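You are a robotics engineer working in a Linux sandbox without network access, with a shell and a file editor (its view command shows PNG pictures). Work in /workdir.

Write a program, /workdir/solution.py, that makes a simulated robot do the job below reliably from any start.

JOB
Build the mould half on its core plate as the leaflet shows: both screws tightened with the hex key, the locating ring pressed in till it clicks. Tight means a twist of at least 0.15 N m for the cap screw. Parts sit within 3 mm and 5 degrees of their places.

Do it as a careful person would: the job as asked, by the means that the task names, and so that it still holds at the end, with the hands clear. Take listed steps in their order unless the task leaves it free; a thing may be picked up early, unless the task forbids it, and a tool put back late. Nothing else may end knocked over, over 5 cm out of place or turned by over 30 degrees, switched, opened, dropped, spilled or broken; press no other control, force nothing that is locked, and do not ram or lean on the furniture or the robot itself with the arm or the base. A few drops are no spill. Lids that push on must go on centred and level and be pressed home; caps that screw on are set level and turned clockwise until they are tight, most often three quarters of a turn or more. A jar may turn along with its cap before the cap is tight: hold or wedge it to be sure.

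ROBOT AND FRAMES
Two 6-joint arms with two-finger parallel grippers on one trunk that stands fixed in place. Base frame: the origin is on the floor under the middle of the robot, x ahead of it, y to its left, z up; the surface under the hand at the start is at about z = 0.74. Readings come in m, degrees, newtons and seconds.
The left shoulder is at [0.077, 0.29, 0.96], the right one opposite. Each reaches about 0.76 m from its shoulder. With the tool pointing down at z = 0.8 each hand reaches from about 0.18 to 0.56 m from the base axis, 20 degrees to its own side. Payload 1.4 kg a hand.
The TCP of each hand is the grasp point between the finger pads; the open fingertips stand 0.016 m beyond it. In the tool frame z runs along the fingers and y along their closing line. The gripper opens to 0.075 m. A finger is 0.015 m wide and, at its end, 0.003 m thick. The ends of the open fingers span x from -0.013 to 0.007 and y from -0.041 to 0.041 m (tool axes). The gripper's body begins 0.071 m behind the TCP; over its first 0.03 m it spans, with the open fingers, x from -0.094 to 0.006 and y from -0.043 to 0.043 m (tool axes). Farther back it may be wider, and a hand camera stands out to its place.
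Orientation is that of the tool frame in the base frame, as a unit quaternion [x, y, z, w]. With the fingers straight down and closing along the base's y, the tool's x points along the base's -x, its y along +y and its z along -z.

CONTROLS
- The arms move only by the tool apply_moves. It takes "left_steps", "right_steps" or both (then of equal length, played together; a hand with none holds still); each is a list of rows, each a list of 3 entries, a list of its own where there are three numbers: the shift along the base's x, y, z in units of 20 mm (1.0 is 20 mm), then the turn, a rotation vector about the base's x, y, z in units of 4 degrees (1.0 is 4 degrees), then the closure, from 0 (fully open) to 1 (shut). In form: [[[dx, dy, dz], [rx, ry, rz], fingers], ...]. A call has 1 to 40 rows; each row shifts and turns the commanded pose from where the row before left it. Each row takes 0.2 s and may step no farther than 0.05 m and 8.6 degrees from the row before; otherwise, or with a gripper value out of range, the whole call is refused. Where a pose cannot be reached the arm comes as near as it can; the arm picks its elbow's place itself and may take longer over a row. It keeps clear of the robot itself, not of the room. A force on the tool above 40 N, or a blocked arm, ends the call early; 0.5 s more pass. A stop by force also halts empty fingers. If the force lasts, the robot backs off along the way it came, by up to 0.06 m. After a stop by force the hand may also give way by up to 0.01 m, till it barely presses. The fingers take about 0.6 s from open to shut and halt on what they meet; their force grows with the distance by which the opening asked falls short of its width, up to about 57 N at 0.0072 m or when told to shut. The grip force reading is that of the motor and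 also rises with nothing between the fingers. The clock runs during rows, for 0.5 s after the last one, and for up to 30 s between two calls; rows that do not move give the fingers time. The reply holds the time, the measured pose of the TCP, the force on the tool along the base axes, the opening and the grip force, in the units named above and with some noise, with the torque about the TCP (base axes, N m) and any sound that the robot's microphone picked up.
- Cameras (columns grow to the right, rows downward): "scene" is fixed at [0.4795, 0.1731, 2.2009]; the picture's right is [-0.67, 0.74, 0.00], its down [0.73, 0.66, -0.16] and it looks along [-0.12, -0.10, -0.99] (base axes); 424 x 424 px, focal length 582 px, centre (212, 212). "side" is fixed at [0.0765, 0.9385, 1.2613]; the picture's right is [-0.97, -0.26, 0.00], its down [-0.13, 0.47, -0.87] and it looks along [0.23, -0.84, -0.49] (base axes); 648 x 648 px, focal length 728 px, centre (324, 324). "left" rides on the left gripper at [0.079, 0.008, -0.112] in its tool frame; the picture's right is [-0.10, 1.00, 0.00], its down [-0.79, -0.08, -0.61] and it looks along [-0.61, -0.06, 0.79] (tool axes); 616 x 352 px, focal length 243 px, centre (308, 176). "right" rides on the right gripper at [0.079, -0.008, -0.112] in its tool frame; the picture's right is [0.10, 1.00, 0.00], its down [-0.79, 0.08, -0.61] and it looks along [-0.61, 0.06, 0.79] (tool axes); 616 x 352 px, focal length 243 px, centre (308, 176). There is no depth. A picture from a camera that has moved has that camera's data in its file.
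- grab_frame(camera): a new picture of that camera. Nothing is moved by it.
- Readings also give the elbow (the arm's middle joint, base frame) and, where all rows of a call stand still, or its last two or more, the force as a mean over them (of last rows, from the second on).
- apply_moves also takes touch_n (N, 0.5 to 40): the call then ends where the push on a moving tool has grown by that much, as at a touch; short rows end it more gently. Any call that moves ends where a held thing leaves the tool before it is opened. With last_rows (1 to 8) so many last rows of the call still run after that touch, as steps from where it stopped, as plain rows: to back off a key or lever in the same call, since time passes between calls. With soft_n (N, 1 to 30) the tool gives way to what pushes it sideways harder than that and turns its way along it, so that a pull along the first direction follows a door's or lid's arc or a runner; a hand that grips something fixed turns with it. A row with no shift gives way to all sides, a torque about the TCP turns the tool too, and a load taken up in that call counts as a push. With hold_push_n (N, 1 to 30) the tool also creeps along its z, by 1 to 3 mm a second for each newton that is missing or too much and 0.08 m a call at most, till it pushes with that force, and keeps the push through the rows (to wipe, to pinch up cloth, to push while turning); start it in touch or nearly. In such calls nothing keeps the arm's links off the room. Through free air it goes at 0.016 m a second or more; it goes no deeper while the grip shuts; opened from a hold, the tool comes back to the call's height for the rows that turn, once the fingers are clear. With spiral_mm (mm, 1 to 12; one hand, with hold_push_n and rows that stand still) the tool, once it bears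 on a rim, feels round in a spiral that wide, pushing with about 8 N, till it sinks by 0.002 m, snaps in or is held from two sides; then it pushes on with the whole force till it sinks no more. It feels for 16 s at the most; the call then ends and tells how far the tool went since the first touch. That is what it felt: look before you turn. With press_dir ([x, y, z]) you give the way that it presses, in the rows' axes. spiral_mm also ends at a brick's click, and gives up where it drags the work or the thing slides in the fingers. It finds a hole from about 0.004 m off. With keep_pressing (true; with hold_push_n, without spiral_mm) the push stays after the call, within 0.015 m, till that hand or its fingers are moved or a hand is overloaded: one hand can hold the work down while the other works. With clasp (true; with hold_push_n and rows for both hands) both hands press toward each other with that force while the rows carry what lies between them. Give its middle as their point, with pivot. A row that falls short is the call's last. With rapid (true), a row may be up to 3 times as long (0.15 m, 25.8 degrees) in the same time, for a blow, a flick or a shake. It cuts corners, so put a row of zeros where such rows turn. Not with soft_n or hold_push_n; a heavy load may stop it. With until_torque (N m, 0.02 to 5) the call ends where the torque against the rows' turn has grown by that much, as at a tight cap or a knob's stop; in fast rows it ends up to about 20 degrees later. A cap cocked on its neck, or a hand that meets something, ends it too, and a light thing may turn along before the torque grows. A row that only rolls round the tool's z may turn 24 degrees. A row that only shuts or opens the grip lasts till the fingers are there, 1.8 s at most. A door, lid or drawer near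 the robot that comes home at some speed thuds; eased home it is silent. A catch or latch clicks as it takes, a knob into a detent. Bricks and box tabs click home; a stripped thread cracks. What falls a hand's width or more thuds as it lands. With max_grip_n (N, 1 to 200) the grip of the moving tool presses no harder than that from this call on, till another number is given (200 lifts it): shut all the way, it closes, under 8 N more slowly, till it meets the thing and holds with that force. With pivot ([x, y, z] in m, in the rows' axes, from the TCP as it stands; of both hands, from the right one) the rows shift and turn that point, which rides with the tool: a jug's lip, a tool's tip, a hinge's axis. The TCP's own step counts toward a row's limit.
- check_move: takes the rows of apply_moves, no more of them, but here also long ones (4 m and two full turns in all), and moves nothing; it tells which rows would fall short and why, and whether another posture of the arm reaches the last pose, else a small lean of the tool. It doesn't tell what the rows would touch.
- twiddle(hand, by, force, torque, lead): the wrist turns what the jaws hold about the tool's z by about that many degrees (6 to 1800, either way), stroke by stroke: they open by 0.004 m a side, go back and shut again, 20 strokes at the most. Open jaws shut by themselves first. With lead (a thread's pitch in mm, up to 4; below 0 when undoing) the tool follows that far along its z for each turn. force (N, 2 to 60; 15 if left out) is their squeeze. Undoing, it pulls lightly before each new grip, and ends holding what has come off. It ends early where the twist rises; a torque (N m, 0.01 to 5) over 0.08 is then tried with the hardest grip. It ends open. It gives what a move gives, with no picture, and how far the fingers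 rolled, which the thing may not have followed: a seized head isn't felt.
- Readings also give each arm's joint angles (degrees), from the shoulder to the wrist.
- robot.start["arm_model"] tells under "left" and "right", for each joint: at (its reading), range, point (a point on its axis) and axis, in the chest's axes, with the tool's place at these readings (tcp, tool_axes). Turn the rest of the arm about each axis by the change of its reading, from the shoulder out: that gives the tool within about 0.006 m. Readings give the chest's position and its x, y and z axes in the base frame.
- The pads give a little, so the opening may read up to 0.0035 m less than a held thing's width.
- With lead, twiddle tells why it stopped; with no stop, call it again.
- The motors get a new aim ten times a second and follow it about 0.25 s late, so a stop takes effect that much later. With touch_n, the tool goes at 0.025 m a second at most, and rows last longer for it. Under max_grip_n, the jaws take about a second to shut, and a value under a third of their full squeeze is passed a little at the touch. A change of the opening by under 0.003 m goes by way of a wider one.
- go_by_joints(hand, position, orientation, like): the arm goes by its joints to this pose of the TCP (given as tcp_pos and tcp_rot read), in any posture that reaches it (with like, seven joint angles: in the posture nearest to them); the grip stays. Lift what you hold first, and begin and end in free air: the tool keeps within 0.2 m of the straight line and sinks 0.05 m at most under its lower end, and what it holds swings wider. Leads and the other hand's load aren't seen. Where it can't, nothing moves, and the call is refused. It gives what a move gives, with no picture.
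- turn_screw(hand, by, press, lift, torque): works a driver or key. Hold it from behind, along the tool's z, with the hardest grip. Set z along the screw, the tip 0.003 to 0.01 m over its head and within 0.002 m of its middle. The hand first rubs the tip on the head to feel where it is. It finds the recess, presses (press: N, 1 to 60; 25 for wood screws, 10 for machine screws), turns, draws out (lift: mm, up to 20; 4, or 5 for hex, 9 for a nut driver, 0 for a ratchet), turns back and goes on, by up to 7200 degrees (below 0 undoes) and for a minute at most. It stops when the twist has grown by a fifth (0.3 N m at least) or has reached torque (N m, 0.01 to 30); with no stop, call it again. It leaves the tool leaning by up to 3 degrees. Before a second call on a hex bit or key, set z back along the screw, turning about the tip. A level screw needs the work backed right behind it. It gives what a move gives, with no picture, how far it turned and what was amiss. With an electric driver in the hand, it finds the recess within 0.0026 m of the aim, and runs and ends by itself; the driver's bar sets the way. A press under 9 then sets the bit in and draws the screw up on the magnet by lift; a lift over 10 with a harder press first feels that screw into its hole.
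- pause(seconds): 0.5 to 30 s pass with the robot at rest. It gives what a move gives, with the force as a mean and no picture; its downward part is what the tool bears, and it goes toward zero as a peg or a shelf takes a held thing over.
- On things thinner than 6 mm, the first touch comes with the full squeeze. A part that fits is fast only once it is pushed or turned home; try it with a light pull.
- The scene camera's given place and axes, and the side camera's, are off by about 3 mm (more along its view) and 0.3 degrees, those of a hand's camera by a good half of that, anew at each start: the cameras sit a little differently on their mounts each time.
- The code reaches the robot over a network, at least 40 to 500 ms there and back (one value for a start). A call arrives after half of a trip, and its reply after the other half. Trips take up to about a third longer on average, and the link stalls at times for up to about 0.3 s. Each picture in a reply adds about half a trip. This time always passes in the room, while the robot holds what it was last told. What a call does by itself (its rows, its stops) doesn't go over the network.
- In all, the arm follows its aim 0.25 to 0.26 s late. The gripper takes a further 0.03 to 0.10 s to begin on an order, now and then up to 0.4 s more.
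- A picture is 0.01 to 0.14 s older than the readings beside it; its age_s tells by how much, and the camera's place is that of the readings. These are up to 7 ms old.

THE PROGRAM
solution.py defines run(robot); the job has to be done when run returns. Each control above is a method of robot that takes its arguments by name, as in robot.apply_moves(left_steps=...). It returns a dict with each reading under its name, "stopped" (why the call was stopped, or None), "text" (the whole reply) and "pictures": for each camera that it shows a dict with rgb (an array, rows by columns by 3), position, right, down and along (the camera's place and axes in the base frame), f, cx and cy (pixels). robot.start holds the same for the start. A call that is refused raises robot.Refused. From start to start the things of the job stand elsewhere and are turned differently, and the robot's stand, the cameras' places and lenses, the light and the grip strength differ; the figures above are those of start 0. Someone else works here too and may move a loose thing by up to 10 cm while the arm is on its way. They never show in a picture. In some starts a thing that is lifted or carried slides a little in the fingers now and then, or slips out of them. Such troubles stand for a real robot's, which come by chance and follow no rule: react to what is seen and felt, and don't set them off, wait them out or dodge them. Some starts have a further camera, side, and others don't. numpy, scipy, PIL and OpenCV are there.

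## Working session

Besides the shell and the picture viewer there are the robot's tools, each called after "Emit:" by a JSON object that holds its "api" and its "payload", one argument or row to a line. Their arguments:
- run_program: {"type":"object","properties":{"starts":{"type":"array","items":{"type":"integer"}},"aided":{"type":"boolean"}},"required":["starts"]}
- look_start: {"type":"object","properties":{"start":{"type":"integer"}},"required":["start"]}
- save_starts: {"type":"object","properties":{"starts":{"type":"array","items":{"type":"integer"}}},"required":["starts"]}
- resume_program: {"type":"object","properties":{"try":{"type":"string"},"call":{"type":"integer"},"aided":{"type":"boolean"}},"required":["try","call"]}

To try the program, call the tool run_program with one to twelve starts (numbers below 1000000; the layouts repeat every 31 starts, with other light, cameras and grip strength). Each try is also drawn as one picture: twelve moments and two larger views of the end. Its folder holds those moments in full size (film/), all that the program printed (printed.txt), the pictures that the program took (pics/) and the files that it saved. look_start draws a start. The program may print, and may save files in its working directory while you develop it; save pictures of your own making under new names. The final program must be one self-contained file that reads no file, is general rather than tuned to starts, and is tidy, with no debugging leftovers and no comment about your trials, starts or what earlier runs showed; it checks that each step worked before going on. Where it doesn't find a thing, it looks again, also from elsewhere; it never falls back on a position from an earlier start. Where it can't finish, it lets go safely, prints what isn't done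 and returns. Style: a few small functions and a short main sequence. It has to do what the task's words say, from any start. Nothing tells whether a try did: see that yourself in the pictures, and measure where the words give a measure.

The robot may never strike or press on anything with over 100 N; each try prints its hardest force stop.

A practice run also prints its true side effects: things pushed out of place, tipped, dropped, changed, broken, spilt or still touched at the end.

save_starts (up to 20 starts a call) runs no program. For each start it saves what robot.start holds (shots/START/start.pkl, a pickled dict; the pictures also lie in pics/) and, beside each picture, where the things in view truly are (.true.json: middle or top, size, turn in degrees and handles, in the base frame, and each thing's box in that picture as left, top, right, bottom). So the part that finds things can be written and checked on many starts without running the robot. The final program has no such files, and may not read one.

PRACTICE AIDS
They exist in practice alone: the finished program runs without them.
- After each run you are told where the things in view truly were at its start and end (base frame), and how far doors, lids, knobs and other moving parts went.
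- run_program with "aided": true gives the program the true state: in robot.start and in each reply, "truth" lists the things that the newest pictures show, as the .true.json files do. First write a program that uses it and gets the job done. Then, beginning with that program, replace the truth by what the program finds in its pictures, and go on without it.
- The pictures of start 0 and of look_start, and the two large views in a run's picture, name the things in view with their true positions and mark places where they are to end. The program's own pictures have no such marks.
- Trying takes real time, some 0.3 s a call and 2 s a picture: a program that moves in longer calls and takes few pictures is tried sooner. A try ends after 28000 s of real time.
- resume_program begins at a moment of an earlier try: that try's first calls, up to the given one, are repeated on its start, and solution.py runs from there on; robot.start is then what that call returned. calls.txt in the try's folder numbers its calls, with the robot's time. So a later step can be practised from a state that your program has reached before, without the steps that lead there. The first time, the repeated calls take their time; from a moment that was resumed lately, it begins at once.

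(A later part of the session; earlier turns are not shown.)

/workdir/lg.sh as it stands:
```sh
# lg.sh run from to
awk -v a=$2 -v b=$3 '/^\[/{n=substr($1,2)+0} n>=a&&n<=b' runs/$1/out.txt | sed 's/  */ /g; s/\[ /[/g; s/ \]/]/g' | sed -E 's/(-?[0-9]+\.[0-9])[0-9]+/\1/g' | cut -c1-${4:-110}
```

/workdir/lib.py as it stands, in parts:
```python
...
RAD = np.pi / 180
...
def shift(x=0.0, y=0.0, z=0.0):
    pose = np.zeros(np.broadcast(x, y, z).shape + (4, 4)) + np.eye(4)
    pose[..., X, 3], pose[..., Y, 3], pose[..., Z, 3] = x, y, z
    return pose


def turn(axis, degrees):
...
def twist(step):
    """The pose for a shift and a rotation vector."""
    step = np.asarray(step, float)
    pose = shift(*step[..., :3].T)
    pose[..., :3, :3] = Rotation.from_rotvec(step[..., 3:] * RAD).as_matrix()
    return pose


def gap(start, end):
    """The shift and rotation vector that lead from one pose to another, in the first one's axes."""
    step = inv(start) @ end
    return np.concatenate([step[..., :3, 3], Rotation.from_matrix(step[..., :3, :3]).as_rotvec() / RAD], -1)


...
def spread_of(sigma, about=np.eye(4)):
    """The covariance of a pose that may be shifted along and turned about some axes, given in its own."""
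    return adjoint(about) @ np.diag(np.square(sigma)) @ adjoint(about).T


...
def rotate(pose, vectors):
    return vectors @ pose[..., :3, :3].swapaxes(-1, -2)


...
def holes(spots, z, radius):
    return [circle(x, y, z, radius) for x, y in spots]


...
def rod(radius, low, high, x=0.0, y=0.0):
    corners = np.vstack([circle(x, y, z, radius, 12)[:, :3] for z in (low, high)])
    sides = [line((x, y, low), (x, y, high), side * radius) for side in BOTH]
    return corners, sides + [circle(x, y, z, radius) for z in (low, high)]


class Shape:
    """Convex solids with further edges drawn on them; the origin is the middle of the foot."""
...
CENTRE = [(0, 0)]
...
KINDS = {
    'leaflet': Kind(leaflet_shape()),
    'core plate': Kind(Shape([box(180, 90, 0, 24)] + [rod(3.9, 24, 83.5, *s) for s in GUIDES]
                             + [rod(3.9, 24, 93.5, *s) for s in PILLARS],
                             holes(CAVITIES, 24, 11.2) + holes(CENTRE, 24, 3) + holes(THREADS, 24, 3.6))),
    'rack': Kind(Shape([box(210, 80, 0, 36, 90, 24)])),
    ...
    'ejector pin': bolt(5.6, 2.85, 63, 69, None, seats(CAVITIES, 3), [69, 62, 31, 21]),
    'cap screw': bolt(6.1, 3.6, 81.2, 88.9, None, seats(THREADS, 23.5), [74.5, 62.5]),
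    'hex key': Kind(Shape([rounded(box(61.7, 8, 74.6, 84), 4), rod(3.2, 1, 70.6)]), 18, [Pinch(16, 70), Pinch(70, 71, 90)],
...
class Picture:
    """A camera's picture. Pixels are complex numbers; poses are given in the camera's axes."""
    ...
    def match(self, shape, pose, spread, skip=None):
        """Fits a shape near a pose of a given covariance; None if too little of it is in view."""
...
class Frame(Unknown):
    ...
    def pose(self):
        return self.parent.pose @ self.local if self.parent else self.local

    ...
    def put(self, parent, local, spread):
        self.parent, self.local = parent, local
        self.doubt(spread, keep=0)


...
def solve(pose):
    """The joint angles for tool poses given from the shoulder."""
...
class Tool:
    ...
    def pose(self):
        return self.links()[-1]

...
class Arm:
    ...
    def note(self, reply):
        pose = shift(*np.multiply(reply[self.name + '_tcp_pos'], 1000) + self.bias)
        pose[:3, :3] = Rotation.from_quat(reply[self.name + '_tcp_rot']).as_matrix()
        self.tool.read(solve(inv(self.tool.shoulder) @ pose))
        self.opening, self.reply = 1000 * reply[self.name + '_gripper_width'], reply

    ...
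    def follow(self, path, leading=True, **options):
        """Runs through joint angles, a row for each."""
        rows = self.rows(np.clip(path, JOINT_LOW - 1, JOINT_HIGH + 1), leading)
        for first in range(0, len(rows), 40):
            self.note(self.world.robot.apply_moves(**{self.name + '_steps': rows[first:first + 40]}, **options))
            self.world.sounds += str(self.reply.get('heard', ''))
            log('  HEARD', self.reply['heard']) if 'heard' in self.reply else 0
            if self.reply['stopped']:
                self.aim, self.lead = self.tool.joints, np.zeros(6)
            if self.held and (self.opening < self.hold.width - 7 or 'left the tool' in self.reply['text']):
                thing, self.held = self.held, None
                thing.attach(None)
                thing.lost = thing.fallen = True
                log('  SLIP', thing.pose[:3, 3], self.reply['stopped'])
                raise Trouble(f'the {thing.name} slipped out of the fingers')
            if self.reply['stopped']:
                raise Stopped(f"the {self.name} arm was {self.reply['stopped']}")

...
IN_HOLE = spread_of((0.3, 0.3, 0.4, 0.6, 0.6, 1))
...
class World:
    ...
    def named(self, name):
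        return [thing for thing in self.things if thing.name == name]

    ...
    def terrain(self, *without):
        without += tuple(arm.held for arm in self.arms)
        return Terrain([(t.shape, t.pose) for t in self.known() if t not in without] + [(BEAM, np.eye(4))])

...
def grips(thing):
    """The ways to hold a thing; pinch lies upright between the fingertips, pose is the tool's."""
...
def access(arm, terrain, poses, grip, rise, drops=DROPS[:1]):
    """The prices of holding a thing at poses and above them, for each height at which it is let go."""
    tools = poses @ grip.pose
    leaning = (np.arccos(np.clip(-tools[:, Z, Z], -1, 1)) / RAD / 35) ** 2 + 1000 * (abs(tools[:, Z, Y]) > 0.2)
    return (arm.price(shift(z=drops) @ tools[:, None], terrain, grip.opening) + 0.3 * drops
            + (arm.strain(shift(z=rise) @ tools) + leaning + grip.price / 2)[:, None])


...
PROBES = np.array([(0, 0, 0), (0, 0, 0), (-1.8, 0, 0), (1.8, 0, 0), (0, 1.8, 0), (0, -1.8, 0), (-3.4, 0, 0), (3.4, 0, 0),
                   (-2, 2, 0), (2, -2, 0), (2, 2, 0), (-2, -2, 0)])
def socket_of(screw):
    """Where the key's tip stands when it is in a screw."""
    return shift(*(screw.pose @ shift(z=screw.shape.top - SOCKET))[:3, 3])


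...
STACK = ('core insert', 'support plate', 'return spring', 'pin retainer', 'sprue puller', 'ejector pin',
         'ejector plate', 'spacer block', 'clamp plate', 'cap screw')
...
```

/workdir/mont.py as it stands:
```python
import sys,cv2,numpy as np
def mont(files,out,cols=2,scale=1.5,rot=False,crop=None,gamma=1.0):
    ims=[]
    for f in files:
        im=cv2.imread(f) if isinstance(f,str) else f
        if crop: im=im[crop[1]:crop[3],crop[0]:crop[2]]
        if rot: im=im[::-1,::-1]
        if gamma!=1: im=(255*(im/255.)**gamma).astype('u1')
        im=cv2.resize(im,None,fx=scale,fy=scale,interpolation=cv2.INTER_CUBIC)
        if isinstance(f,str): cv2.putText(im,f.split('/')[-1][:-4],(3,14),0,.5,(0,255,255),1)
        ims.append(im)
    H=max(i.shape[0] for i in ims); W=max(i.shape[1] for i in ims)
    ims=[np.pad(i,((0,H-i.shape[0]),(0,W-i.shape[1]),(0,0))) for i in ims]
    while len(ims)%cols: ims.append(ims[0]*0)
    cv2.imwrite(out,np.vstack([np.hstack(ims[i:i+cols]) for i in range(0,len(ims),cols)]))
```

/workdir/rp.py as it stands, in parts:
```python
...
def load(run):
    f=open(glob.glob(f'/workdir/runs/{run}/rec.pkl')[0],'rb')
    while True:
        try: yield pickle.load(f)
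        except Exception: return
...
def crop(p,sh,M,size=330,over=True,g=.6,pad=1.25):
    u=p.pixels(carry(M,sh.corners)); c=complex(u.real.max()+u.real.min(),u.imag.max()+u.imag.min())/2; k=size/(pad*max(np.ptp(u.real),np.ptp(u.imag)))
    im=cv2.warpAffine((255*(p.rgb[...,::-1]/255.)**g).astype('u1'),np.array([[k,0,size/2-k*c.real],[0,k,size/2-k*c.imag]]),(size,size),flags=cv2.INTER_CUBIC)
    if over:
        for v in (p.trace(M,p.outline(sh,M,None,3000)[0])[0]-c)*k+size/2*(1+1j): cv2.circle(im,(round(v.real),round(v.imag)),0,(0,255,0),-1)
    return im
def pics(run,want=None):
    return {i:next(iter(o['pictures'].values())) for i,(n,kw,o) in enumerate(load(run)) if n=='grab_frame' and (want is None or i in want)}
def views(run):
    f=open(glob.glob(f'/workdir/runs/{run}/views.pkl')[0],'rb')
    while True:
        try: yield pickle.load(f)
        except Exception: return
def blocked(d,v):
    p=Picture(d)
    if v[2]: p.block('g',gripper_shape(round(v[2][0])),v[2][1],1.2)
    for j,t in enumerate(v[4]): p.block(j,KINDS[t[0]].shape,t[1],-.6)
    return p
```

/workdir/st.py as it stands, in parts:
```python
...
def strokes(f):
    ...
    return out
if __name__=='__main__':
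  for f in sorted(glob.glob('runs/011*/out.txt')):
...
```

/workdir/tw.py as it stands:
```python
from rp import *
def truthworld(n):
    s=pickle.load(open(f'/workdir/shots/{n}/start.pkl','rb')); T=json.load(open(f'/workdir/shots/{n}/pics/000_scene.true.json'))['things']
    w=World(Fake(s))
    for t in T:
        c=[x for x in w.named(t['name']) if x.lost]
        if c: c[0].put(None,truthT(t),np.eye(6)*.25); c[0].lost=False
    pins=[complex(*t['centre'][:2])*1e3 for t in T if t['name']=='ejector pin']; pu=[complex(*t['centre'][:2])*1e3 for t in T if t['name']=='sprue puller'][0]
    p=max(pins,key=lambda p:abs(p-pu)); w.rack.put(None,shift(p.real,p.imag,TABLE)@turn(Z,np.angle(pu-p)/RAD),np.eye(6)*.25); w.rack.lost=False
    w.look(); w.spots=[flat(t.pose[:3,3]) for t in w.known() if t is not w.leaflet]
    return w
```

```bash
cd /workdir; cat > t17.py <<'EOF'
from tw import *
lib.log=lambda *a:0
def built(n):
    w=truthworld(n); w.spots=np.array(w.spots)
    for name in STACK:
        for t,s in zip(w.named(name),KINDS[name].seats): t.put(w.core,s,IN_HOLE); t.lost=False
    return w
def longest(p,lim):
    ok=np.tile(p<lim,2); best=run=0
    for o in ok: run=run+1 if o else 0; best=max(best,run)
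    return max(0,min(best,72)-1)*5
if __name__=='__main__':
  lib.STEEP=(0,10,20,30,38,45,52,58,64,72,80)
  for n in range(31):
    w=built(n); key=w.named('hex key')[0]; T=w.terrain(key); out=[]
    G=[g for g in grips(key) if g.width==16]
    tk={a.name[0]:[t for t,g in zip(lib.STEEP,G) if access(a,T,key.pose@key.symmetries,g,45).min()<1000] for a in w.arms}
    for s in w.named('cap screw'):
        R=[(longest(access(a,T,socket_of(s)@turn(Z,np.arange(360,0,-5)),g,14)[:,0],1000),a.name[0],t) for a in w.arms for t,g in zip(lib.STEEP,G)]
        out.append('%s %s %s'%(max(R),max(r for r in R if r[2]>=30),max([r for r in R if r[2]>=30 and r[2] in tk[r[1]]] or [0])))
    print(n,{k:max(v or [-1]) for k,v in tk.items()},' | '.join(out).replace("'",'').replace(', ',','))
EOF
python t17.py
```

```text
0 {'l': -1, 'r': 52} (230,l,10) (180,l,30) (95,r,52) | (145,r,72) (145,r,72) (145,r,52)
1 {'l': -1, 'r': 64} (185,l,10) (165,l,45) (145,r,64) | (155,r,52) (155,r,52) (155,r,52)
2 {'l': -1, 'r': 64} (230,r,10) (180,r,30) (180,r,30) | (235,r,0) (195,r,30) (195,r,30)
3 {'l': -1, 'r': 58} (140,r,72) (140,r,72) (130,r,58) | (230,r,10) (180,r,30) (180,r,30)
4 {'l': -1, 'r': 45} (240,r,0) (190,r,30) (190,r,30) | (220,l,10) (170,l,38) (130,r,45)
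5 {'l': -1, 'r': 64} (230,l,10) (180,l,30) (150,r,64) | (235,r,0) (195,r,30) (195,r,30)
6 {'l': -1, 'r': 80} (130,l,72) (130,l,72) (75,r,80) | (230,l,10) (180,l,30) (120,r,80)
7 {'l': -1, 'r': 58} (145,r,72) (145,r,72) (145,r,58) | (240,r,0) (200,r,30) (200,r,30)
8 {'l': -1, 'r': 64} (240,r,0) (190,r,30) (190,r,30) | (140,r,72) (140,r,72) (140,r,64)
9 {'l': -1, 'r': 45} (175,l,10) (165,l,38) (150,r,45) | (230,r,10) (180,r,30) (180,r,30)
10 {'l': -1, 'r': 58} (140,r,80) (140,r,80) (130,r,58) | (140,l,80) (140,l,80) (120,r,58)
11 {'l': -1, 'r': 64} (155,r,58) (155,r,58) (155,r,58) | (155,l,52) (155,l,52) (135,r,64)
12 {'l': -1, 'r': -1} (140,r,80) (140,r,80) 0 | (155,l,52) (155,l,52) 0
13 {'l': -1, 'r': 52} (150,r,64) (150,r,64) (150,r,52) | (240,r,0) (200,r,30) (200,r,30)
14 {'l': -1, 'r': 64} (150,r,72) (150,r,72) (150,r,64) | (240,r,0) (205,r,30) (205,r,30)
15 {'l': -1, 'r': 64} (230,r,10) (175,r,38) (175,r,38) | (150,r,72) (150,r,72) (150,r,64)
16 {'l': -1, 'r': 64} (245,r,0) (205,r,30) (205,r,30) | (240,r,0) (190,r,30) (190,r,30)
17 {'l': -1, 'r': 20} (230,l,10) (180,l,30) 0 | (160,r,38) (160,r,38) 0
18 {'l': -1, 'r': -1} (135,r,80) (135,r,80) 0 | (155,l,52) (155,l,52) 0
19 {'l': -1, 'r': 64} (230,r,10) (175,r,30) (175,r,30) | (145,r,72) (145,r,72) (145,r,64)
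20 {'l': -1, 'r': 45} (145,r,80) (145,r,80) (145,r,45) | (135,l,80) (135,l,80) (80,r,45)
21 {'l': -1, 'r': 58} (135,r,72) (135,r,72) (125,r,58) | (230,r,10) (180,r,30) (180,r,30)
22 {'l': -1, 'r': 64} (240,r,0) (210,r,30) (210,r,30) | (240,r,0) (185,r,30) (185,r,30)
23 {'l': -1, 'r': 64} (130,r,80) (130,r,80) (115,r,64) | (150,l,64) (150,l,64) (95,r,64)
24 {'l': -1, 'r': 64} (140,r,80) (140,r,80) (130,r,64) | (150,r,64) (150,r,64) (150,r,64)
25 {'l': -1, 'r': 64} (240,r,0) (200,r,30) (200,r,30) | (235,r,0) (185,r,30) (185,r,30)
26 {'l': -1, 'r': 64} (125,l,72) (125,l,72) (110,r,64) | (155,l,64) (155,l,64) (150,r,64)
27 {'l': -1, 'r': 52} (240,r,0) (190,r,30) (190,r,30) | (160,r,45) (160,r,45) (160,r,45)
28 {'l': -1, 'r': 80} (165,l,30) (165,l,30) (130,r,80) | (155,r,58) (155,r,58) (155,r,58)
29 {'l': -1, 'r': 58} (125,l,80) (125,l,80) (100,r,58) | (140,r,80) (140,r,80) (135,r,58)
30 {'l': -1, 'r': 64} (230,r,10) (175,r,38) (175,r,38) | (150,r,72) (150,r,72) (150,r,64)
```

```bash
cd /workdir; cat > t18.py <<'EOF'
from rp import *
from st import strokes
np.set_printoptions(precision=1,suppress=True,linewidth=170)
for run in sys.argv[1:]:
    run='011_start'+run
    allv=list(views(run)); V=[v for v in allv if v[2] and any(t[0]=='hex key' and t[2] for t in v[4])]
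    P=pics(run,set(v[0] for v in V)); E={}; M=None
    for v in allv:
        if v[0] not in P: M=None; continue
        j=[i for i,t in enumerate(v[4]) if t[0]=='hex key'][0]; k=v[4][j]; p=blocked(P[v[0]],v)
        if M is None: M=first=k[1]
        m=p.match(KINDS['hex key'].shape,M,spread_of((1,.2,.7,.5,2,.5),shift(z=76)),j)
        if m: M=M@twist(m.step); E[v[0]]=(gap(k[1],M),m.support,gap(first,M),M)
    pickle.dump(E,open(f'/tmp/E{run}.pkl','wb'))
EOF
(python t18.py 4 5 13 10 16 & python t18.py 23 12 29 18 6; wait)
cat > t19.py <<'EOF'
from rp import *
from st import strokes
np.set_printoptions(precision=1,suppress=True,linewidth=170)
A=[]
for run in '4 5 13 10 16 23 12 29 18 6'.split():
    E=pickle.load(open(f'/tmp/E011_start{run}.pkl','rb')); G={}
    for s in strokes(f'runs/011_start{run}/out.txt'):
        if s['n']-1 in E:
            e,sup,tot,_=E[s['n']-1]; probe=rotate(turn(Z,90*(s['tilt'][2]==70)),PROBES[s['misses']]); off=s['felt']+probe
            drop=s['down'][2]-s['p60'][2]; eng=3<drop<7.5 and norm(s['p60'][:2])<4
            land=(s['down'][:3]+off+e[:3]); res=s['p60']+off+rotate(turn(Z,-60),e[:3])
            G.setdefault((s['step'],s['tilt']),[]).append((eng,*land[:2],*res[:2],sup)); A.append((s['tilt'][2],s['tilt'][1],eng,*land[:2]))
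    for k,g in G.items():
        g=np.array(g); ok=g[:,0]>0
        print(run,k,'n',len(g),'engaged',ok.sum(),'land',g[ok,1:3].mean(0),g[ok,1:3].std(0),'at60',g[ok,3:5].mean(0),g[ok,3:5].std(0),'sup %.2f'%g[:,5].mean()) if ok.sum() else 0
A=np.array(A); A=A[(A[:,0]==16)&(A[:,1]>20)]
for lo in np.arange(0,6,.75):
    s=A[(norm(A[:,3:],axis=1)>=lo)&(norm(A[:,3:],axis=1)<lo+.75)]; print(lo,len(s),s[:,2].mean().round(2))
EOF
python t19.py
```

```text
4 (7, ('right', 38, 16)) n 21 engaged 11 land [2.1 0.2] [1.7 0.8] at60 [3.1 2.2] [1.5 0.7] sup 0.92
4 (8, ('right', 38, 16)) n 29 engaged 5 land [-1.5 -1.1] [1.4 3. ] at60 [0.4 0.7] [1.7 2.3] sup 0.86
4 (8, ('right', 10, 16)) n 43 engaged 1 land [0.4 2.6] [0. 0.] at60 [0.4 7.7] [0. 0.] sup 0.90
5 (7, ('right', 52, 16)) n 29 engaged 6 land [-1.5 -1. ] [2.1 1.8] at60 [0.2 2.3] [1.7 0.9] sup 0.86
5 (8, ('right', 52, 16)) n 38 engaged 2 land [-2.3 -1.4] [0.3 1.3] at60 [0.3 1.9] [0.1 0.3] sup 0.81
13 (7, ('right', 38, 16)) n 33 engaged 6 land [-3.  -2.6] [3.3 3.6] at60 [-2.1  1.8] [4. 1.] sup 0.75
13 (8, ('right', 38, 16)) n 21 engaged 3 land [-2.6 -2. ] [2.4 2.1] at60 [-1.1  3.5] [2.  0.9] sup 0.88
13 (8, ('right', 10, 16)) n 13 engaged 1 land [-5.7  1.3] [0. 0.] at60 [-5.4  6. ] [0. 0.] sup 0.82
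10 (7, ('right', 45, 16)) n 106 engaged 21 land [-0.8 -1.9] [3.  3.2] at60 [-0.5  0.4] [3.2 2.8] sup 0.76
10 (8, ('right', 52, 70)) n 39 engaged 10 land [-0.1  3.2] [1.  2.8] at60 [1.5 1.9] [1.4 2.1] sup 0.81
10 (8, ('right', 52, 16)) n 14 engaged 7 land [1.6 0.2] [1.5 0.6] at60 [2.3 2.1] [1.  1.2] sup 0.80
16 (7, ('right', 10, 16)) n 12 engaged 1 land [-10.1   0.5] [0. 0.] at60 [-8.9  9. ] [0. 0.] sup 0.72
16 (8, ('right', 10, 16)) n 13 engaged 2 land [-13.6  -0.6] [0.6 1.9] at60 [-9.9  8.7] [0.9 1.2] sup 0.78
16 (8, ('right', 0, 16)) n 18 engaged 1 land [-11.7   1.6] [0. 0.] at60 [-6.6  9.1] [0. 0.] sup 0.85
23 (7, ('right', 52, 16)) n 90 engaged 21 land [ 0.5 -0.5] [2.9 2.2] at60 [1.1 1.8] [3.2 2. ] sup 0.73
23 (8, ('right', 64, 70)) n 109 engaged 21 land [ 2.9 -3.7] [1.5 2.6] at60 [ 5.1 -6.2] [1.4 3. ] sup 0.82
12 (7, ('right', 64, 70)) n 47 engaged 9 land [2.9 3.8] [1.6 1.7] at60 [4.8 3. ] [1.7 2.3] sup 0.82
12 (7, ('right', 64, 16)) n 26 engaged 12 land [-2.4 -0.7] [0.9 0.5] at60 [-2.5  1.6] [0.6 0.4] sup 0.83
12 (8, ('right', 64, 16)) n 16 engaged 4 land [ 0.6 -1.4] [1.7 2.2] at60 [1.2 1.4] [1.8 1.6] sup 0.79
12 (8, ('right', 85, 70)) n 11 engaged 3 land [-1.1  2.1] [1.6 1.6] at60 [-2.9  2.8] [3.3 1.4] sup 0.85
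12 (8, ('right', 64, 70)) n 23 engaged 4 land [2.4 1. ] [1.8 0.9] at60 [2.7 2.1] [0.5 0.5] sup 0.87
29 (7, ('right', 58, 70)) n 128 engaged 22 land [0.9 1.6] [1.8 3.6] at60 [1.8 0.4] [2.5 3.6] sup 0.77
18 (7, ('right', 45, 70)) n 35 engaged 4 land [ 2.5 -3.1] [1.1 3.5] at60 [ 0.4 -2. ] [1.4 3.1] sup 0.86
6 (7, ('left', 52, 70)) n 159 engaged 21 land [1.1 4.4] [1.6 4. ] at60 [2.  3.4] [1.5 3.9] sup 0.83
6 (7, ('left', 64, 70)) n 43 engaged 1 land [-2.  -1.3] [0. 0.] at60 [-2.1 -2.7] [0. 0.] sup 0.71
0.0 25 0.84
0.75 34 0.68
1.5 28 0.57
2.25 30 0.33
3.0 22 0.41
3.75 23 0.09
4.5 20 0.05
5.25 37 0.03
```

```bash
cd /workdir; python - <<'EOF'
from rp import *
ims=[];im2=[]
for run,idx in (('13',3),('13',8),('23',5),('12',125),('10',8)):
    E=pickle.load(open(f'/tmp/E011_start{run}.pkl','rb')); n=sorted(E)[idx]
    p=Picture(pics('011_start'+run,[n])[n]); M=E[n][3]
    a=crop(p,KINDS['hex key'].shape,M,900,pad=1.15)[:,330:570].copy(); cv2.putText(a,'%s %d %.2f'%(run,n,E[n][1]),(3,18),0,.6,(0,255,255),2); ims.append(a)
cv2.imwrite('v/a.png',np.hstack(ims))
# closest top views of the screw heads
C=[]
for run in '4 13 16 10'.split():
    for v in views('011_start'+run):
        for t in v[4]:
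            if t[0]=='cap screw' and v[2]:
                H=t[1]@shift(z=88.9); d=norm(H[:3,3]); c=-H[:3,2]@H[:3,3]/d
                if c>.75 and H[2,3]>.8*d: C.append((d,run,v[0],H))
for run in '4 13 16 10'.split():
    d,r,n,H=min([c for c in C if c[1]==run],key=lambda c:c[0]); p=Picture(pics('011_start'+r,[n])[n])
    im2.append(crop(p,Shape([rod(6.1,-7,0)],holes(CENTRE,0,3.46)),H,330,over=len(im2)%2==1,g=.4,pad=1.4))
mont(im2,'v/b.png',4,1)
EOF
```

```text
Traceback (most recent call last):
  File "<stdin>", line 17, in <module>
ValueError: min() iterable argument is empty
```

View /workdir/v/a.png

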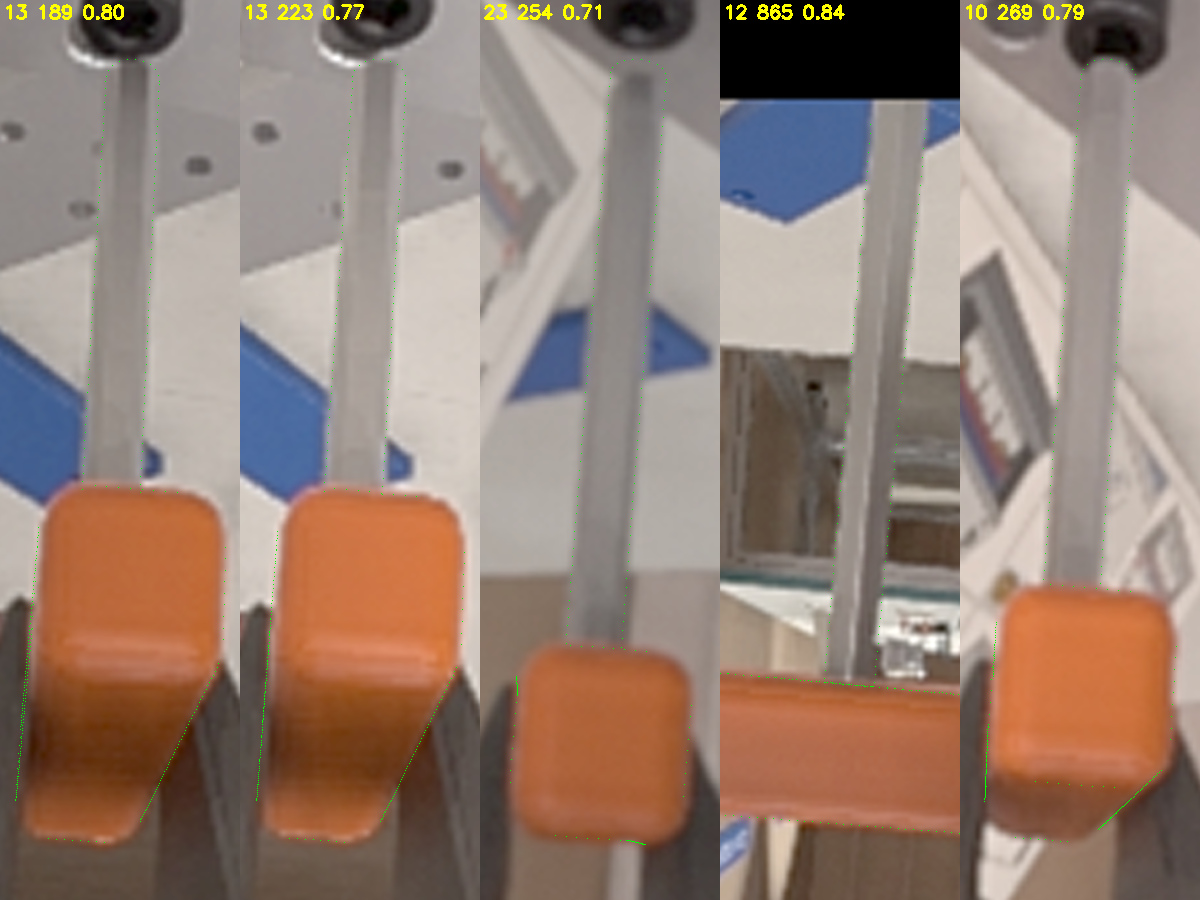

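View /workdir/v/b.png

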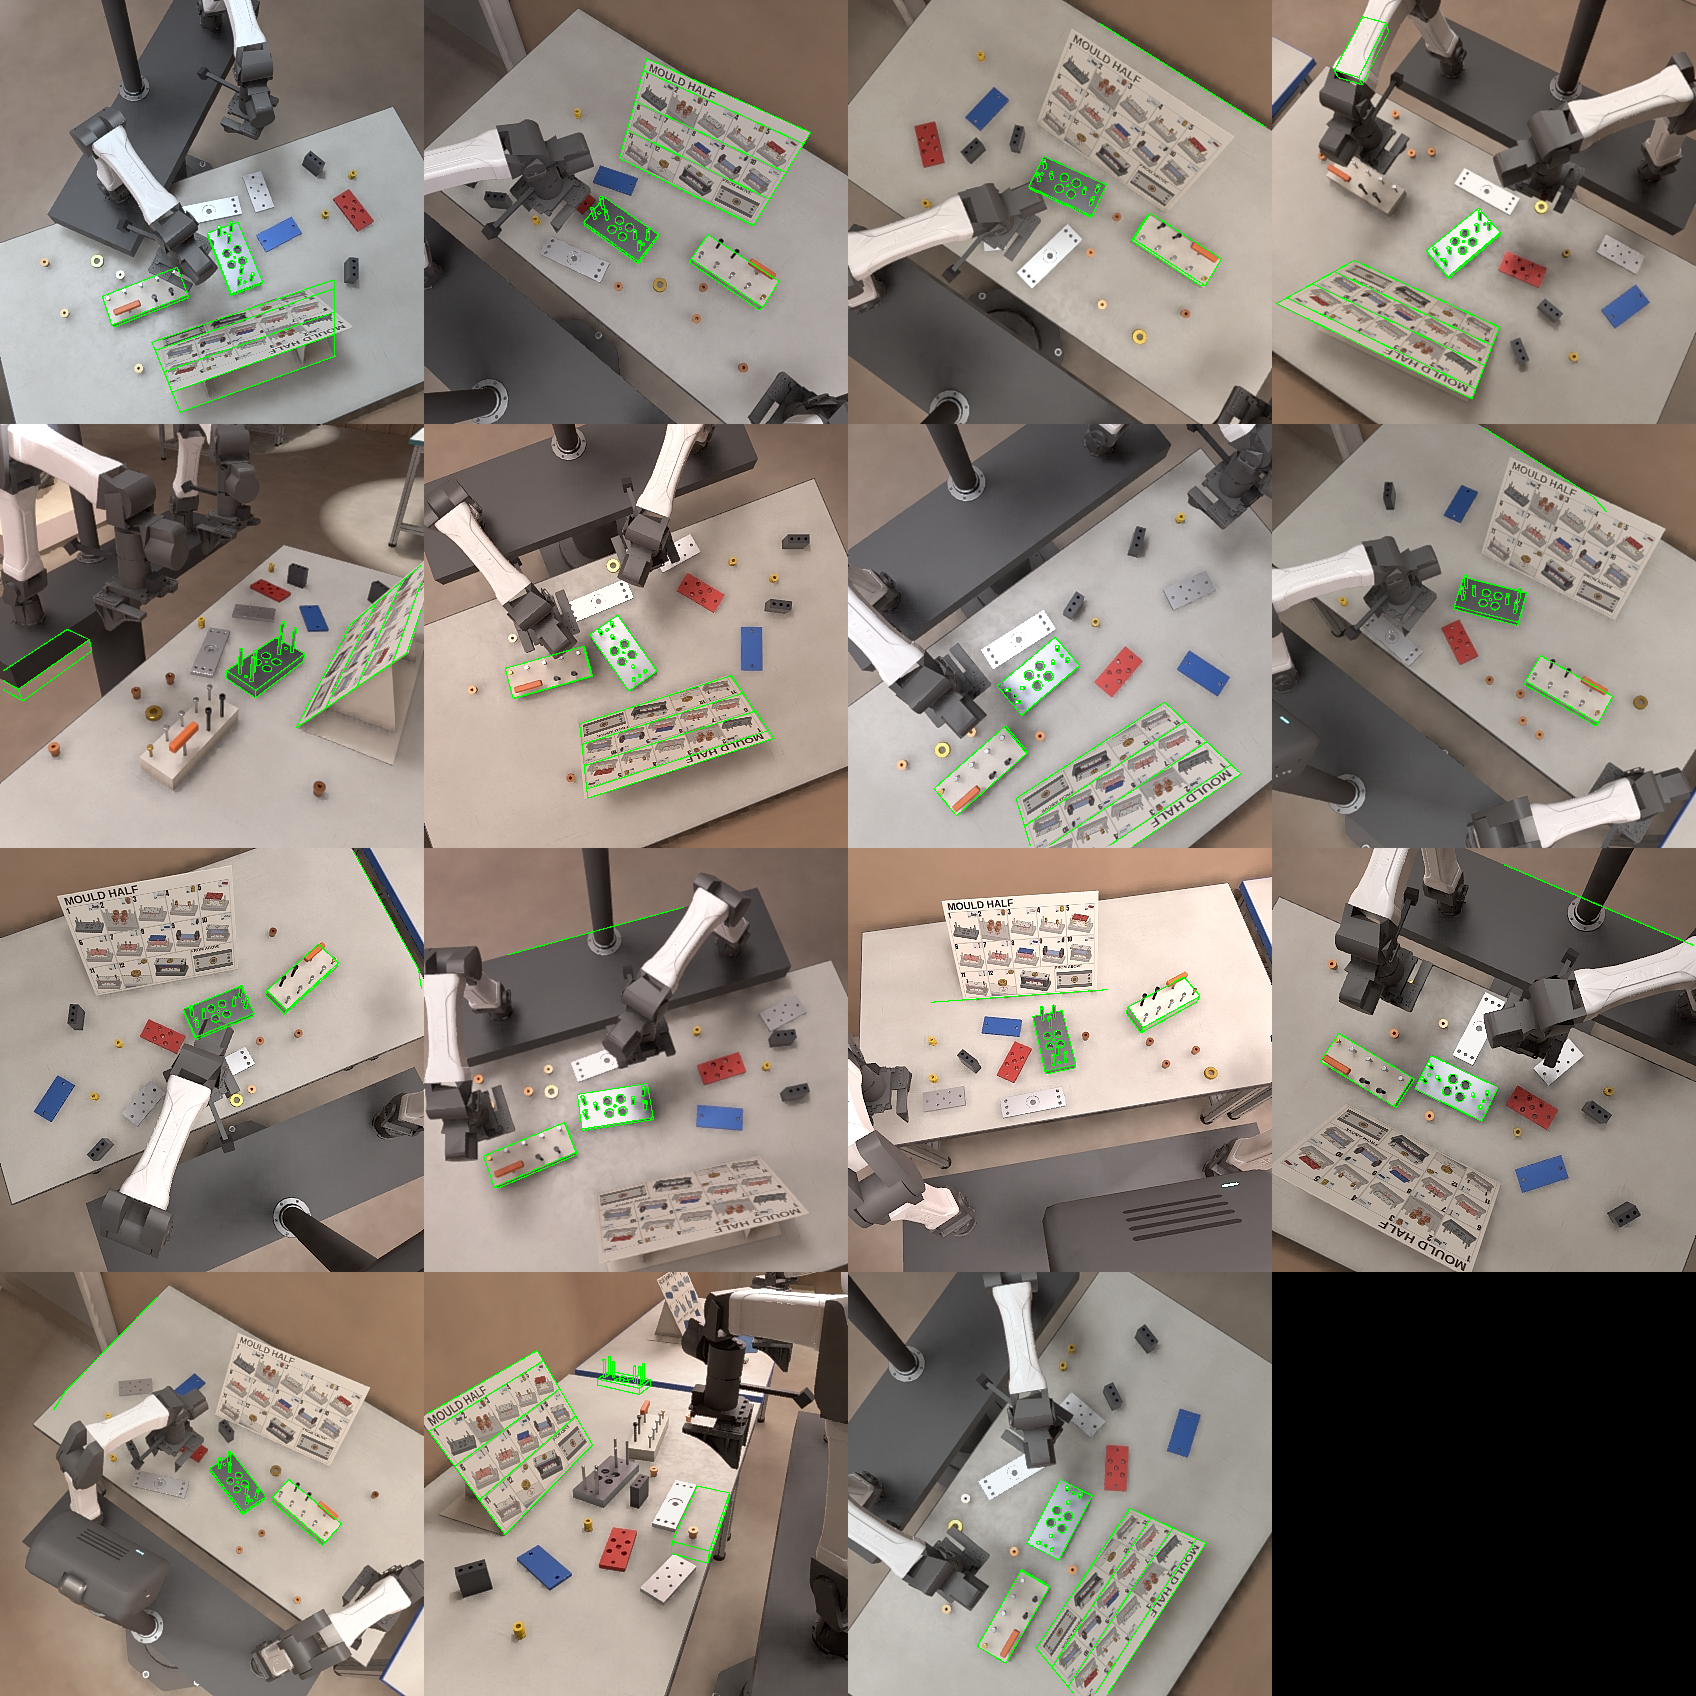

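```bash
cd /workdir; for d in runs/011*; do echo "## $d"; awk '/=== STEP/{s=$6" "$7; if($4>6)exit} /sink to/{p=$0} /wiggled/{print s, p, "|", $0}' $d/out.txt | sed 's/  */ /g; s/\[ /[/g; s/ \]/]/g' | sed -E 's/(-?[0-9]+\.[0-9])[0-9]+/\1/g; s/(\[[^ ]+ [^ ]+ [^ ]+) [^ ]+ [^ ]+ [^ ]+\]/\1]/g' | cut -c1-130; done; python - <<'EOF'
from rp import *
C=[];im2=[]
for run in '4 13 16 10 5 6 12'.split():
    for v in views('011_start'+run):
        for t in v[4]:
            if t[0]=='cap screw' and v[2] and not t[2]:
                H=t[1]@shift(z=88.9); d=norm(H[:3,3]); c=-H[:3,2]@H[:3,3]/d
                if c>.6 and H[2,3]>.8*d: C.append((d/c,run,v[0],H))
for run in sorted({c[1] for c in C}):
    d,r,n,H=min([c for c in C if c[1]==run],key=lambda c:c[0]); p=Picture(pics('011_start'+r,[n])[n])
    im2.append(crop(p,Shape([rod(6.1,-7,0)],holes(CENTRE,0,3.46)),H,260,over=len(im2)%2==1,g=.4,pad=1.4))
mont(im2[:5],'v/b.png',5,1)
EOF
```

```text
## runs/011_start10
clamp plate [129] sink to -1 [-0.0 0.2 2.5] | [130] wiggled [-0.7 1.3 -0.1]
## runs/011_start12
spacer block [85] sink to 11 [-0.0 -0.1 14.9] | [86] wiggled [-0.5 -0.4 13.4]
spacer block [151] sink to 63 [1.2 -0.5 70.0] | [152] wiggled [2.5 -0.9 65.4]
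spacer block [153] sink to 40 [3.7 -0.8 44.1] | [154] wiggled [2.8 -1.2 41.6]
spacer block [155] sink to 17 [4.9 -0.0 36.9] | [156] wiggled [4.0 -1.0 34.3]
spacer block [157] sink to 9 [5.8 -0.0 29.6] | [158] wiggled [3.5 0.0 25.4]
spacer block [160] sink to -1 [4.6 0.4 2.4] | [161] wiggled [3.8 1.9 1.3]
cap screw [216] sink to 68 [5.2 -0.8 75.1] | [217] wiggled [-2.3 0.9 70.0]
cap screw [218] sink to 65 [1.1 0.8 70.3] | [219] wiggled [-2.0 0.8 63.7]
cap screw [246] sink to 68 [7.3 0.2 75.2] | [247] wiggled [1.5 0.0 75.7]
cap screw [248] sink to 68 [5.4 0.5 75.6] | [249] wiggled [-3.2 1.9 66.8]
## runs/011_start13
spacer block [72] sink to -1 [0.8 -0.3 9.2] | [73] wiggled [0.4 0.2 4.8]
## runs/011_start16
spacer block [184] sink to 63 [4.0 1.4 72.4] | [185] wiggled [-2.2 1.2 72.3]
spacer block [186] sink to 63 [4.4 2.2 72.7] | [187] wiggled [-3.5 0.3 69.9]
spacer block [189] sink to 40 [2.3 1.0 51.0] | [190] wiggled [0.3 1.8 49.3]
spacer block [191] sink to 24 [2.1 2.2 30.2] | [192] wiggled [1.0 2.1 30.2]
spacer block [193] sink to 5 [2.1 2.3 9.3] | [194] wiggled [1.2 2.4 10.0]
spacer block [195] sink to -1 [2.3 2.0 2.2] | [196] wiggled [1.5 2.3 2.9]
spacer block [197] sink to -1 [2.4 2.7 2.4] | [198] wiggled [1.3 2.5 3.1]
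## runs/011_start18
spacer block [50] sink to 7 [0.3 -0.4 10.2] | [51] wiggled [-1.2 0.6 7.2]
cap screw [118] sink to 68 [6.3 -0.8 74.6] | [119] wiggled [-2.7 1.0 67.0]
cap screw [123] sink to -1 [0.4 1.5 2.2] | [124] wiggled [0.0 1.1 -0.3]
cap screw [153] sink to -1 [3.2 1.3 3.0] | [154] wiggled [0.8 1.3 0.5]
## runs/011_start20
## runs/011_start23
cap screw [216] sink to 68 [4. -0.0 74.7] | [217] wiggled [-2.5 0.2 68.1]
## runs/011_start25
## runs/011_start29
spacer block [89] sink to 39 [-0.2 -0.6 42.3] | [90] wiggled [1.0 -0.4 40.1]
spacer block [91] sink to 15 [0.6 -0.0 18.4] | [92] wiggled [-0.0 -0.4 16.5]
spacer block [93] sink to 11 [0.0 0.6 14.1] | [94] wiggled [-0.1 -0.0 13.4]
## runs/011_start4
spacer block [49] sink to 16 [-1.3 -1.2 26.8] | [50] wiggled [0.1 -0.6 26.1]
spacer block [51] sink to 1 [-1.0 -1.4 4.9] | [52] wiggled [-0.5 -0.8 4.5]
spacer block [53] sink to -1 [0.3 -1.5 5.1] | [54] wiggled [-0.4 -1.0 4.6]
spacer block [78] sink to -1 [1.7 0.2 3.6] | [79] wiggled [0.1 0.6 1.8]
cap screw [124] sink to 32 [0.5 1.0 35.4] | [125] wiggled [-2.9 0.8 28.9]
cap screw [147] sink to 68 [0.8 0.0 74.7] | [148] wiggled [-0.4 1.3 74.5]
cap screw [149] sink to 68 [0.3 1.6 74.7] | [150] wiggled [-1.4 1.6 74.8]
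cap screw [151] sink to 68 [-0.9 1.4 74.9] | [152] wiggled [-1.1 1.4 74.7]
cap screw [153] sink to 68 [-0.5 1.6 74.9] | [154] wiggled [-0.2 1.7 74.8]
cap screw [155] sink to 68 [0.1 1.6 74.9] | [156] wiggled [-0.4 1.3 74.7]
cap screw [163] sink to 68 [0.6 0.5 74.9] | [164] wiggled [0.3 1.2 75.3]
cap screw [165] sink to 68 [0.6 0.7 75.2] | [166] wiggled [-4.1 0.3 70.8]
## runs/011_start5
spacer block [84] sink to -1 [1.8 -1.0 13.0] | [85] wiggled [0.1 -0.0 9.3]
spacer block [86] sink to -1 [0.7 0.0 5.7] | [87] wiggled [-0.0 0.4 5.7]
spacer block [88] sink to -1 [1.0 0.0 5.9] | [89] wiggled [-0.2 0.7 5.8]
clamp plate [108] sink to 1 [0.7 -0.5 4.7] | [109] wiggled [-1.0 0.1 3.2]
## runs/011_start6
cap screw [142] sink to 68 [2.7 -0.8 74.0] | [143] wiggled [-3.0 0.8 68.1]
```

View /workdir/v/b.png

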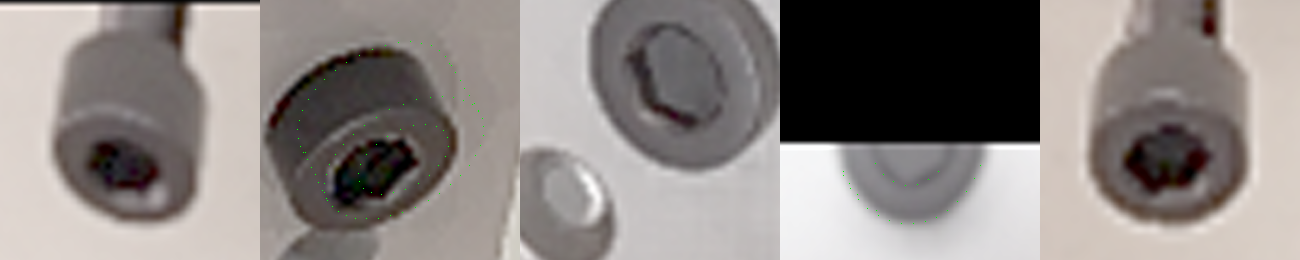

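```bash
cd /workdir; sh lg.sh 011_start23 233 285 110 | grep -v STROKE; sh lg.sh 011_start6 160 200 110 | grep -v STROKE
```

```text
[233] hold True [0.8 0.8 2.0] [0.1 0.6 -0.2 0.4 0.5 0.3]
[233] stroke 24.8 65 75
[240] down [0.4 0.5 4.9 -0.0 -0.1 0.1]
[241] turned 60 [-0.0 1.3 -2.1 -0.5 0.3 -59.1] [-6.3, -3.7, 0.7] [0.0, -0.0, 0.0] 
[242] turned 75 [-0.1 0.9 2.9 -0.9 0.1 -74.4] [-6.0, -5.5, 1.2] [-0.0, 0.0, 0.0] 
[243] turned 69 [-1.8 -1.5 1.8 -1.3 0.2 -69.2] [6.3, 4.2, 0.2] [-0.0, 0.0, -0.0] 
[246] down [3.0 -2.0 7.3 -0.8 -0.8 0.0]
[247] turned 60 [5.3 -4.6 4.3 -0.8 -1.4 -59.6] [-3.5, -2.2, 1.1] [0.0, -0.1, 0.0] 
[248] turned 55 [3.4 -4.7 7.8 -0.5 -1.6 -54.7] [4.7, 2.9, 1.4] [-0.0, 0.0, -0.0] 
[255] down [1.0 0.4 6.8 -0.1 -0.3 0.0]
[256] turned 60 [-0.2 -0.0 -0.1 -0.7 0.1 -59.3] [-0.9, -0.3, 3.3] [-0.0, 0.0, 0.0] 
[257] turned 75 [0.5 0.5 2.5 -0.6 0.0 -74.3] [-8.1, -7.1, 1.3] [0.0, 0.1, 0.0] 
[258] turned 69 [-1.2 -2.2 2.7 -1.1 -0.1 -69.6] [3.6, 2.5, 1.2] [-0.0, 0.0, -0.0] 
[261] down [4.5 -1.7 7.0 -0.7 -1.0 0.0]
[262] turned 60 [6.2 -4.5 4.4 -0.6 -1.2 -59.6] [-4.1, -3.4, 1.2] [0.0, -0.0, 0.0] 
[263] turned 55 [4.2 -5.7 7.3 -0.8 -1.3 -54.7] [-3.7, -2.0, 0.2] [0.0, 0.0, -0.0] 
[270] down [0.2 -0.7 6.0 -0.1 -0.2 0.0]
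[271] turned 60 [0.2 0.5 -0.5 -0.6 0.3 -59.5] [-6.8, -5.3, 1.2] [0.0, 0.0, 0.0] 
[272] turned 75 [-0.0 0.1 3.1 -0.9 0.4 -74.6] [-6.8, -5.9, 1.3] [0.0, 0.0, 0.0] 
[273] turned 70 [-0.9 -2.1 3.0 -0.9 0.1 -69.3] [3.2, 3.3, 1.6] [-0.0, 0.0, -0.0] 
[276] down [4.7 -2.8 7.4 -0.7 -0.9 0.1]
[277] turned 60 [5.2 -4.7 4.7 -0.7 -1. -59.5] [-6.1, -4.8, 1.1] [0.0, -0.0, 0.0] 
[278] turned 55 [3.7 -5.2 8.3 -0.9 -1.2 -54.5] [4.3, 3.3, 1.2] [-0.0, 0.0, -0.0] 
[160] hold True [0.9 0.9 2.3] [0.3 -1.9 -0.0 -1.2 -0.4 0.]
[160] stroke 24.4 290 75
[166] jolt hex key [0.2 -0.4 0.0 0.2 0.0 0.0] [0.7 0.8]
[167] down [-1.2 0.2 4.2 -0.0 0.2 0.0]
[168] turned 60 [-1.8 -0.5 -2.5 -0.6 -0.2 -59.2] [-3.3, 0.7, 1.6] [0.0, 0.0, 0.0] 
[169] turned 75 [-1.1 -0.3 2.4 -0.3 -0.5 -74.1] [-6.9, 0.7, 2.8] [0.0, 0.0, 0.0] 
[170] turned 69 [0.8 -1.4 0.9 -0.7 -0.9 -69.1] [2.7, 1.2, 0.8] [0.0, 0.0, -0.0] 
[173] down [2.2 4.9 6.9 0.8 -0.3 0.3]
[174] turned 60 [7.0 4.3 -3.4 1.1 -0.9 -59.9] [-1.2, -1.8, -0.7] [-0.1, -0.1, 0.0] 
[175] turned 55 [9.1 3.4 2.9 1.2 -1.0 -55.5] [7.8, -1.9, -0.2] [-0.0, -0.0, -0.0] 
[181] jolt hex key [-0.1 0.1 0.0 0.2 0.1 0.1] [0.7 0.8]
[184] down [-0.8 0.6 5.7 -0.0 0.1 0.0]
[185] turned 60 [-0.5 0.4 -1. -0.1 -0.9 -59.3] [-4.5, 0.8, -0.1] [0.0, -0.0, 0.0] 
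[186] turned 75 [0.1 0.5 2.8 -0.0 -1.0 -74.3] [-5.9, 0.3, 0.6] [0.0, 0.0, 0.0] 
[187] turned 69 [2.3 -0.7 2.9 -0.2 -1.1 -69.3] [0.1, 0.2, 0.4] [-0.0, 0.1, -0.0] 
[190] down [0.0 0.7 6.1 0.1 -0.2 0.0]
[191] turned 60 [0.4 0.5 -0.2 -0.0 -0.6 -59.3] [-5.9, 1.0, 1.9] [0.0, 0.0, 0.0] 
[192] turned 75 [0.7 0.2 3.3 -0.0 -0.8 -74.2] [-1.2, -0.7, 2.3] [-0.0, 0.0, 0.0] 
[193] turned 69 [2.7 -0.6 3.6 0.1 -1.1 -69.1] [2.8, 0.5, 1.2] [0.0, 0.0, -0.0] 
```

```bash
cd /workdir; cat > cm.py <<'EOF'
"""cm.py run hand a b: measured minus integrated command (from the reading at call a)"""
from rp import *
np.set_printoptions(precision=1,suppress=True,linewidth=170)
run,h,a,b=sys.argv[1],sys.argv[2],int(sys.argv[3]),int(sys.argv[4]); S=shift(60,300*(1 if h=='left' else -1),960)
for i,(n,kw,o) in enumerate(load(run)):
    if i>b: break
    if i<a or n!='apply_moves' or h+'_steps' not in kw: continue
    M=shift(*np.multiply(o[h+'_tcp_pos'],1e3)); M[:3,:3]=Rotation.from_quat(o[h+'_tcp_rot']).as_matrix()
    if i==a: P=M.copy(); continue
    for d,r,c in kw[h+'_steps']: P[:3,3]+=np.multiply(d,20); P[:3,:3]=Rotation.from_rotvec(np.multiply(r,4*RAD)).as_matrix()@P[:3,:3]
    q=solve(inv(S)@M)
    print(i,len(kw[h+'_steps']),(M-P)[:3,3],np.array2string(q-solve(inv(S)@P),precision=2),q.round().astype(int),o['text'].split('time:')[0][:150].replace('\n',' ') if len(sys.argv)>5 else '')
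EOF
python cm.py 011_start23 right 238 269 1
```

```text
240 7 [ 0.4 -1.7  8.2] [-0.2  -0.52 -0.74  0.96 -0.13 -0.03] [ 20  50  55  33 -35 -28] 
241 13 [ 5.9  0.2 20.8] [-0.13 -1.75  0.02 -1.3   0.37 -1.  ] [33 45 65 23 21 20] 
242 3 [ 3.9 -0.3 21.7] [ 0.11 -1.74 -0.3  -0.55  1.16 -0.96] [36 53 50 38 34 34] 
243 2 [-1.   0.3 -0.2] [ 0.39  0.28 -0.39  0.35  1.07 -0.61] [35 50 56 31 30 29] 
244 5 [-1.6 -0.3 -2.5] [ 0.26  0.32 -0.19  0.46  0.67 -0.39] [34 50 52 35 30 29] 
245 19 [ 0.2 -0.7  1.5] [-0.09  0.02 -0.36  0.38 -0.1  -0.  ] [ 20  50  51  36 -35 -28] 
246 9 [ 2.9 -0.5  7.4] [-0.16 -0.55 -0.11 -0.49 -0.12 -0.24] [ 20  49  56  31 -34 -28] 
247 13 [11.9  2.5 29.1] [-0.09 -1.78 -0.65 -2.49  0.93 -1.13] [33 45 65 21 22 20] 
248 2 [3.5 1.5 7.7] [ 0.13 -0.37 -0.14 -1.01  0.63 -0.16] [32 43 69 18 17 16] 
249 5 [-1.9 -0.4 -3.7] [ 0.23  0.26  0.03  0.44  0.54 -0.23] [32 43 66 23 17 16] 
250 17 [-0.9 -1.4  1.1] [-0.08 -0.41  0.44  0.05  0.03 -0.03] [ 20  50  53  35 -34 -28] 
251 10 [-0.6 -0.9  0.9] [-0.02 -0.38  0.43 -0.06  0.16 -0.12] [ 20  50  53  35 -34 -28] 
253 10 [-0.5 -1.   1.5] [-0.07 -0.18 -0.07  0.38 -0.01 -0.14] [ 20  50  52  35 -35 -28] 
255 8 [ 0.3 -0.4 11.2] [-0.05 -0.74 -0.93  1.08 -0.03 -0.21] [ 20  50  55  33 -35 -27] 
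256 13 [ 6.7 -0.3 25.2] [-0.11 -2.01 -0.3  -1.04  0.66 -1.23] [33 45 65 23 21 20] 
257 3 [ 4.8 -0.4 23.8] [ 0.03 -1.82 -0.56 -0.47  1.03 -1.18] [35 53 50 37 34 35] 
258 2 [-0.2 -0.1  3.2] [ 0.39  0.17 -0.78  0.64  1.4  -0.31] [35 49 57 31 30 29] 
259 5 [-0.3  0.   0.2] [ 0.24  0.44 -0.85  0.71  0.75 -0.41] [34 50 53 35 30 29] 
260 19 [ 0.5 -2.6  0.6] [-0.23 -0.32  0.44 -0.13  0.04 -0.23] [ 20  50  53  35 -35 -28] 
261 7 [ 3.3 -1.  11.4] [-0.21 -1.2   0.43 -0.98 -0.04 -0.09] [ 20  50  56  31 -35 -27] 
262 13 [11.7  2.  27. ] [-0.2  -1.51 -0.91 -2.1   0.67 -0.96] [33 46 64 22 21 20] 
263 2 [4.1 1.1 5. ] [ 0.1   0.11 -0.58 -0.69  0.69 -0.35] [32 44 68 19 17 16] 
264 5 [-1.2 -1.4 -5.2] [ 0.11  0.51 -0.2   0.63  0.48 -0.47] [32 44 65 23 17 16] 
265 17 [-0.8 -1.6 -2.4] [-0.12 -0.13  0.63 -0.14 -0.08 -0.24] [ 20  50  53  35 -35 -28] 
266 10 [ 0.1 -1.6 -1.1] [-0.18 -0.06  0.31 -0.1  -0.16 -0.15] [ 20  50  53  35 -35 -28] 
268 10 [ 0.2 -1.8 -0.8] [-0.19 -0.19  0.52 -0.3  -0.12 -0.14] [ 20  50  53  34 -35 -27] 
```

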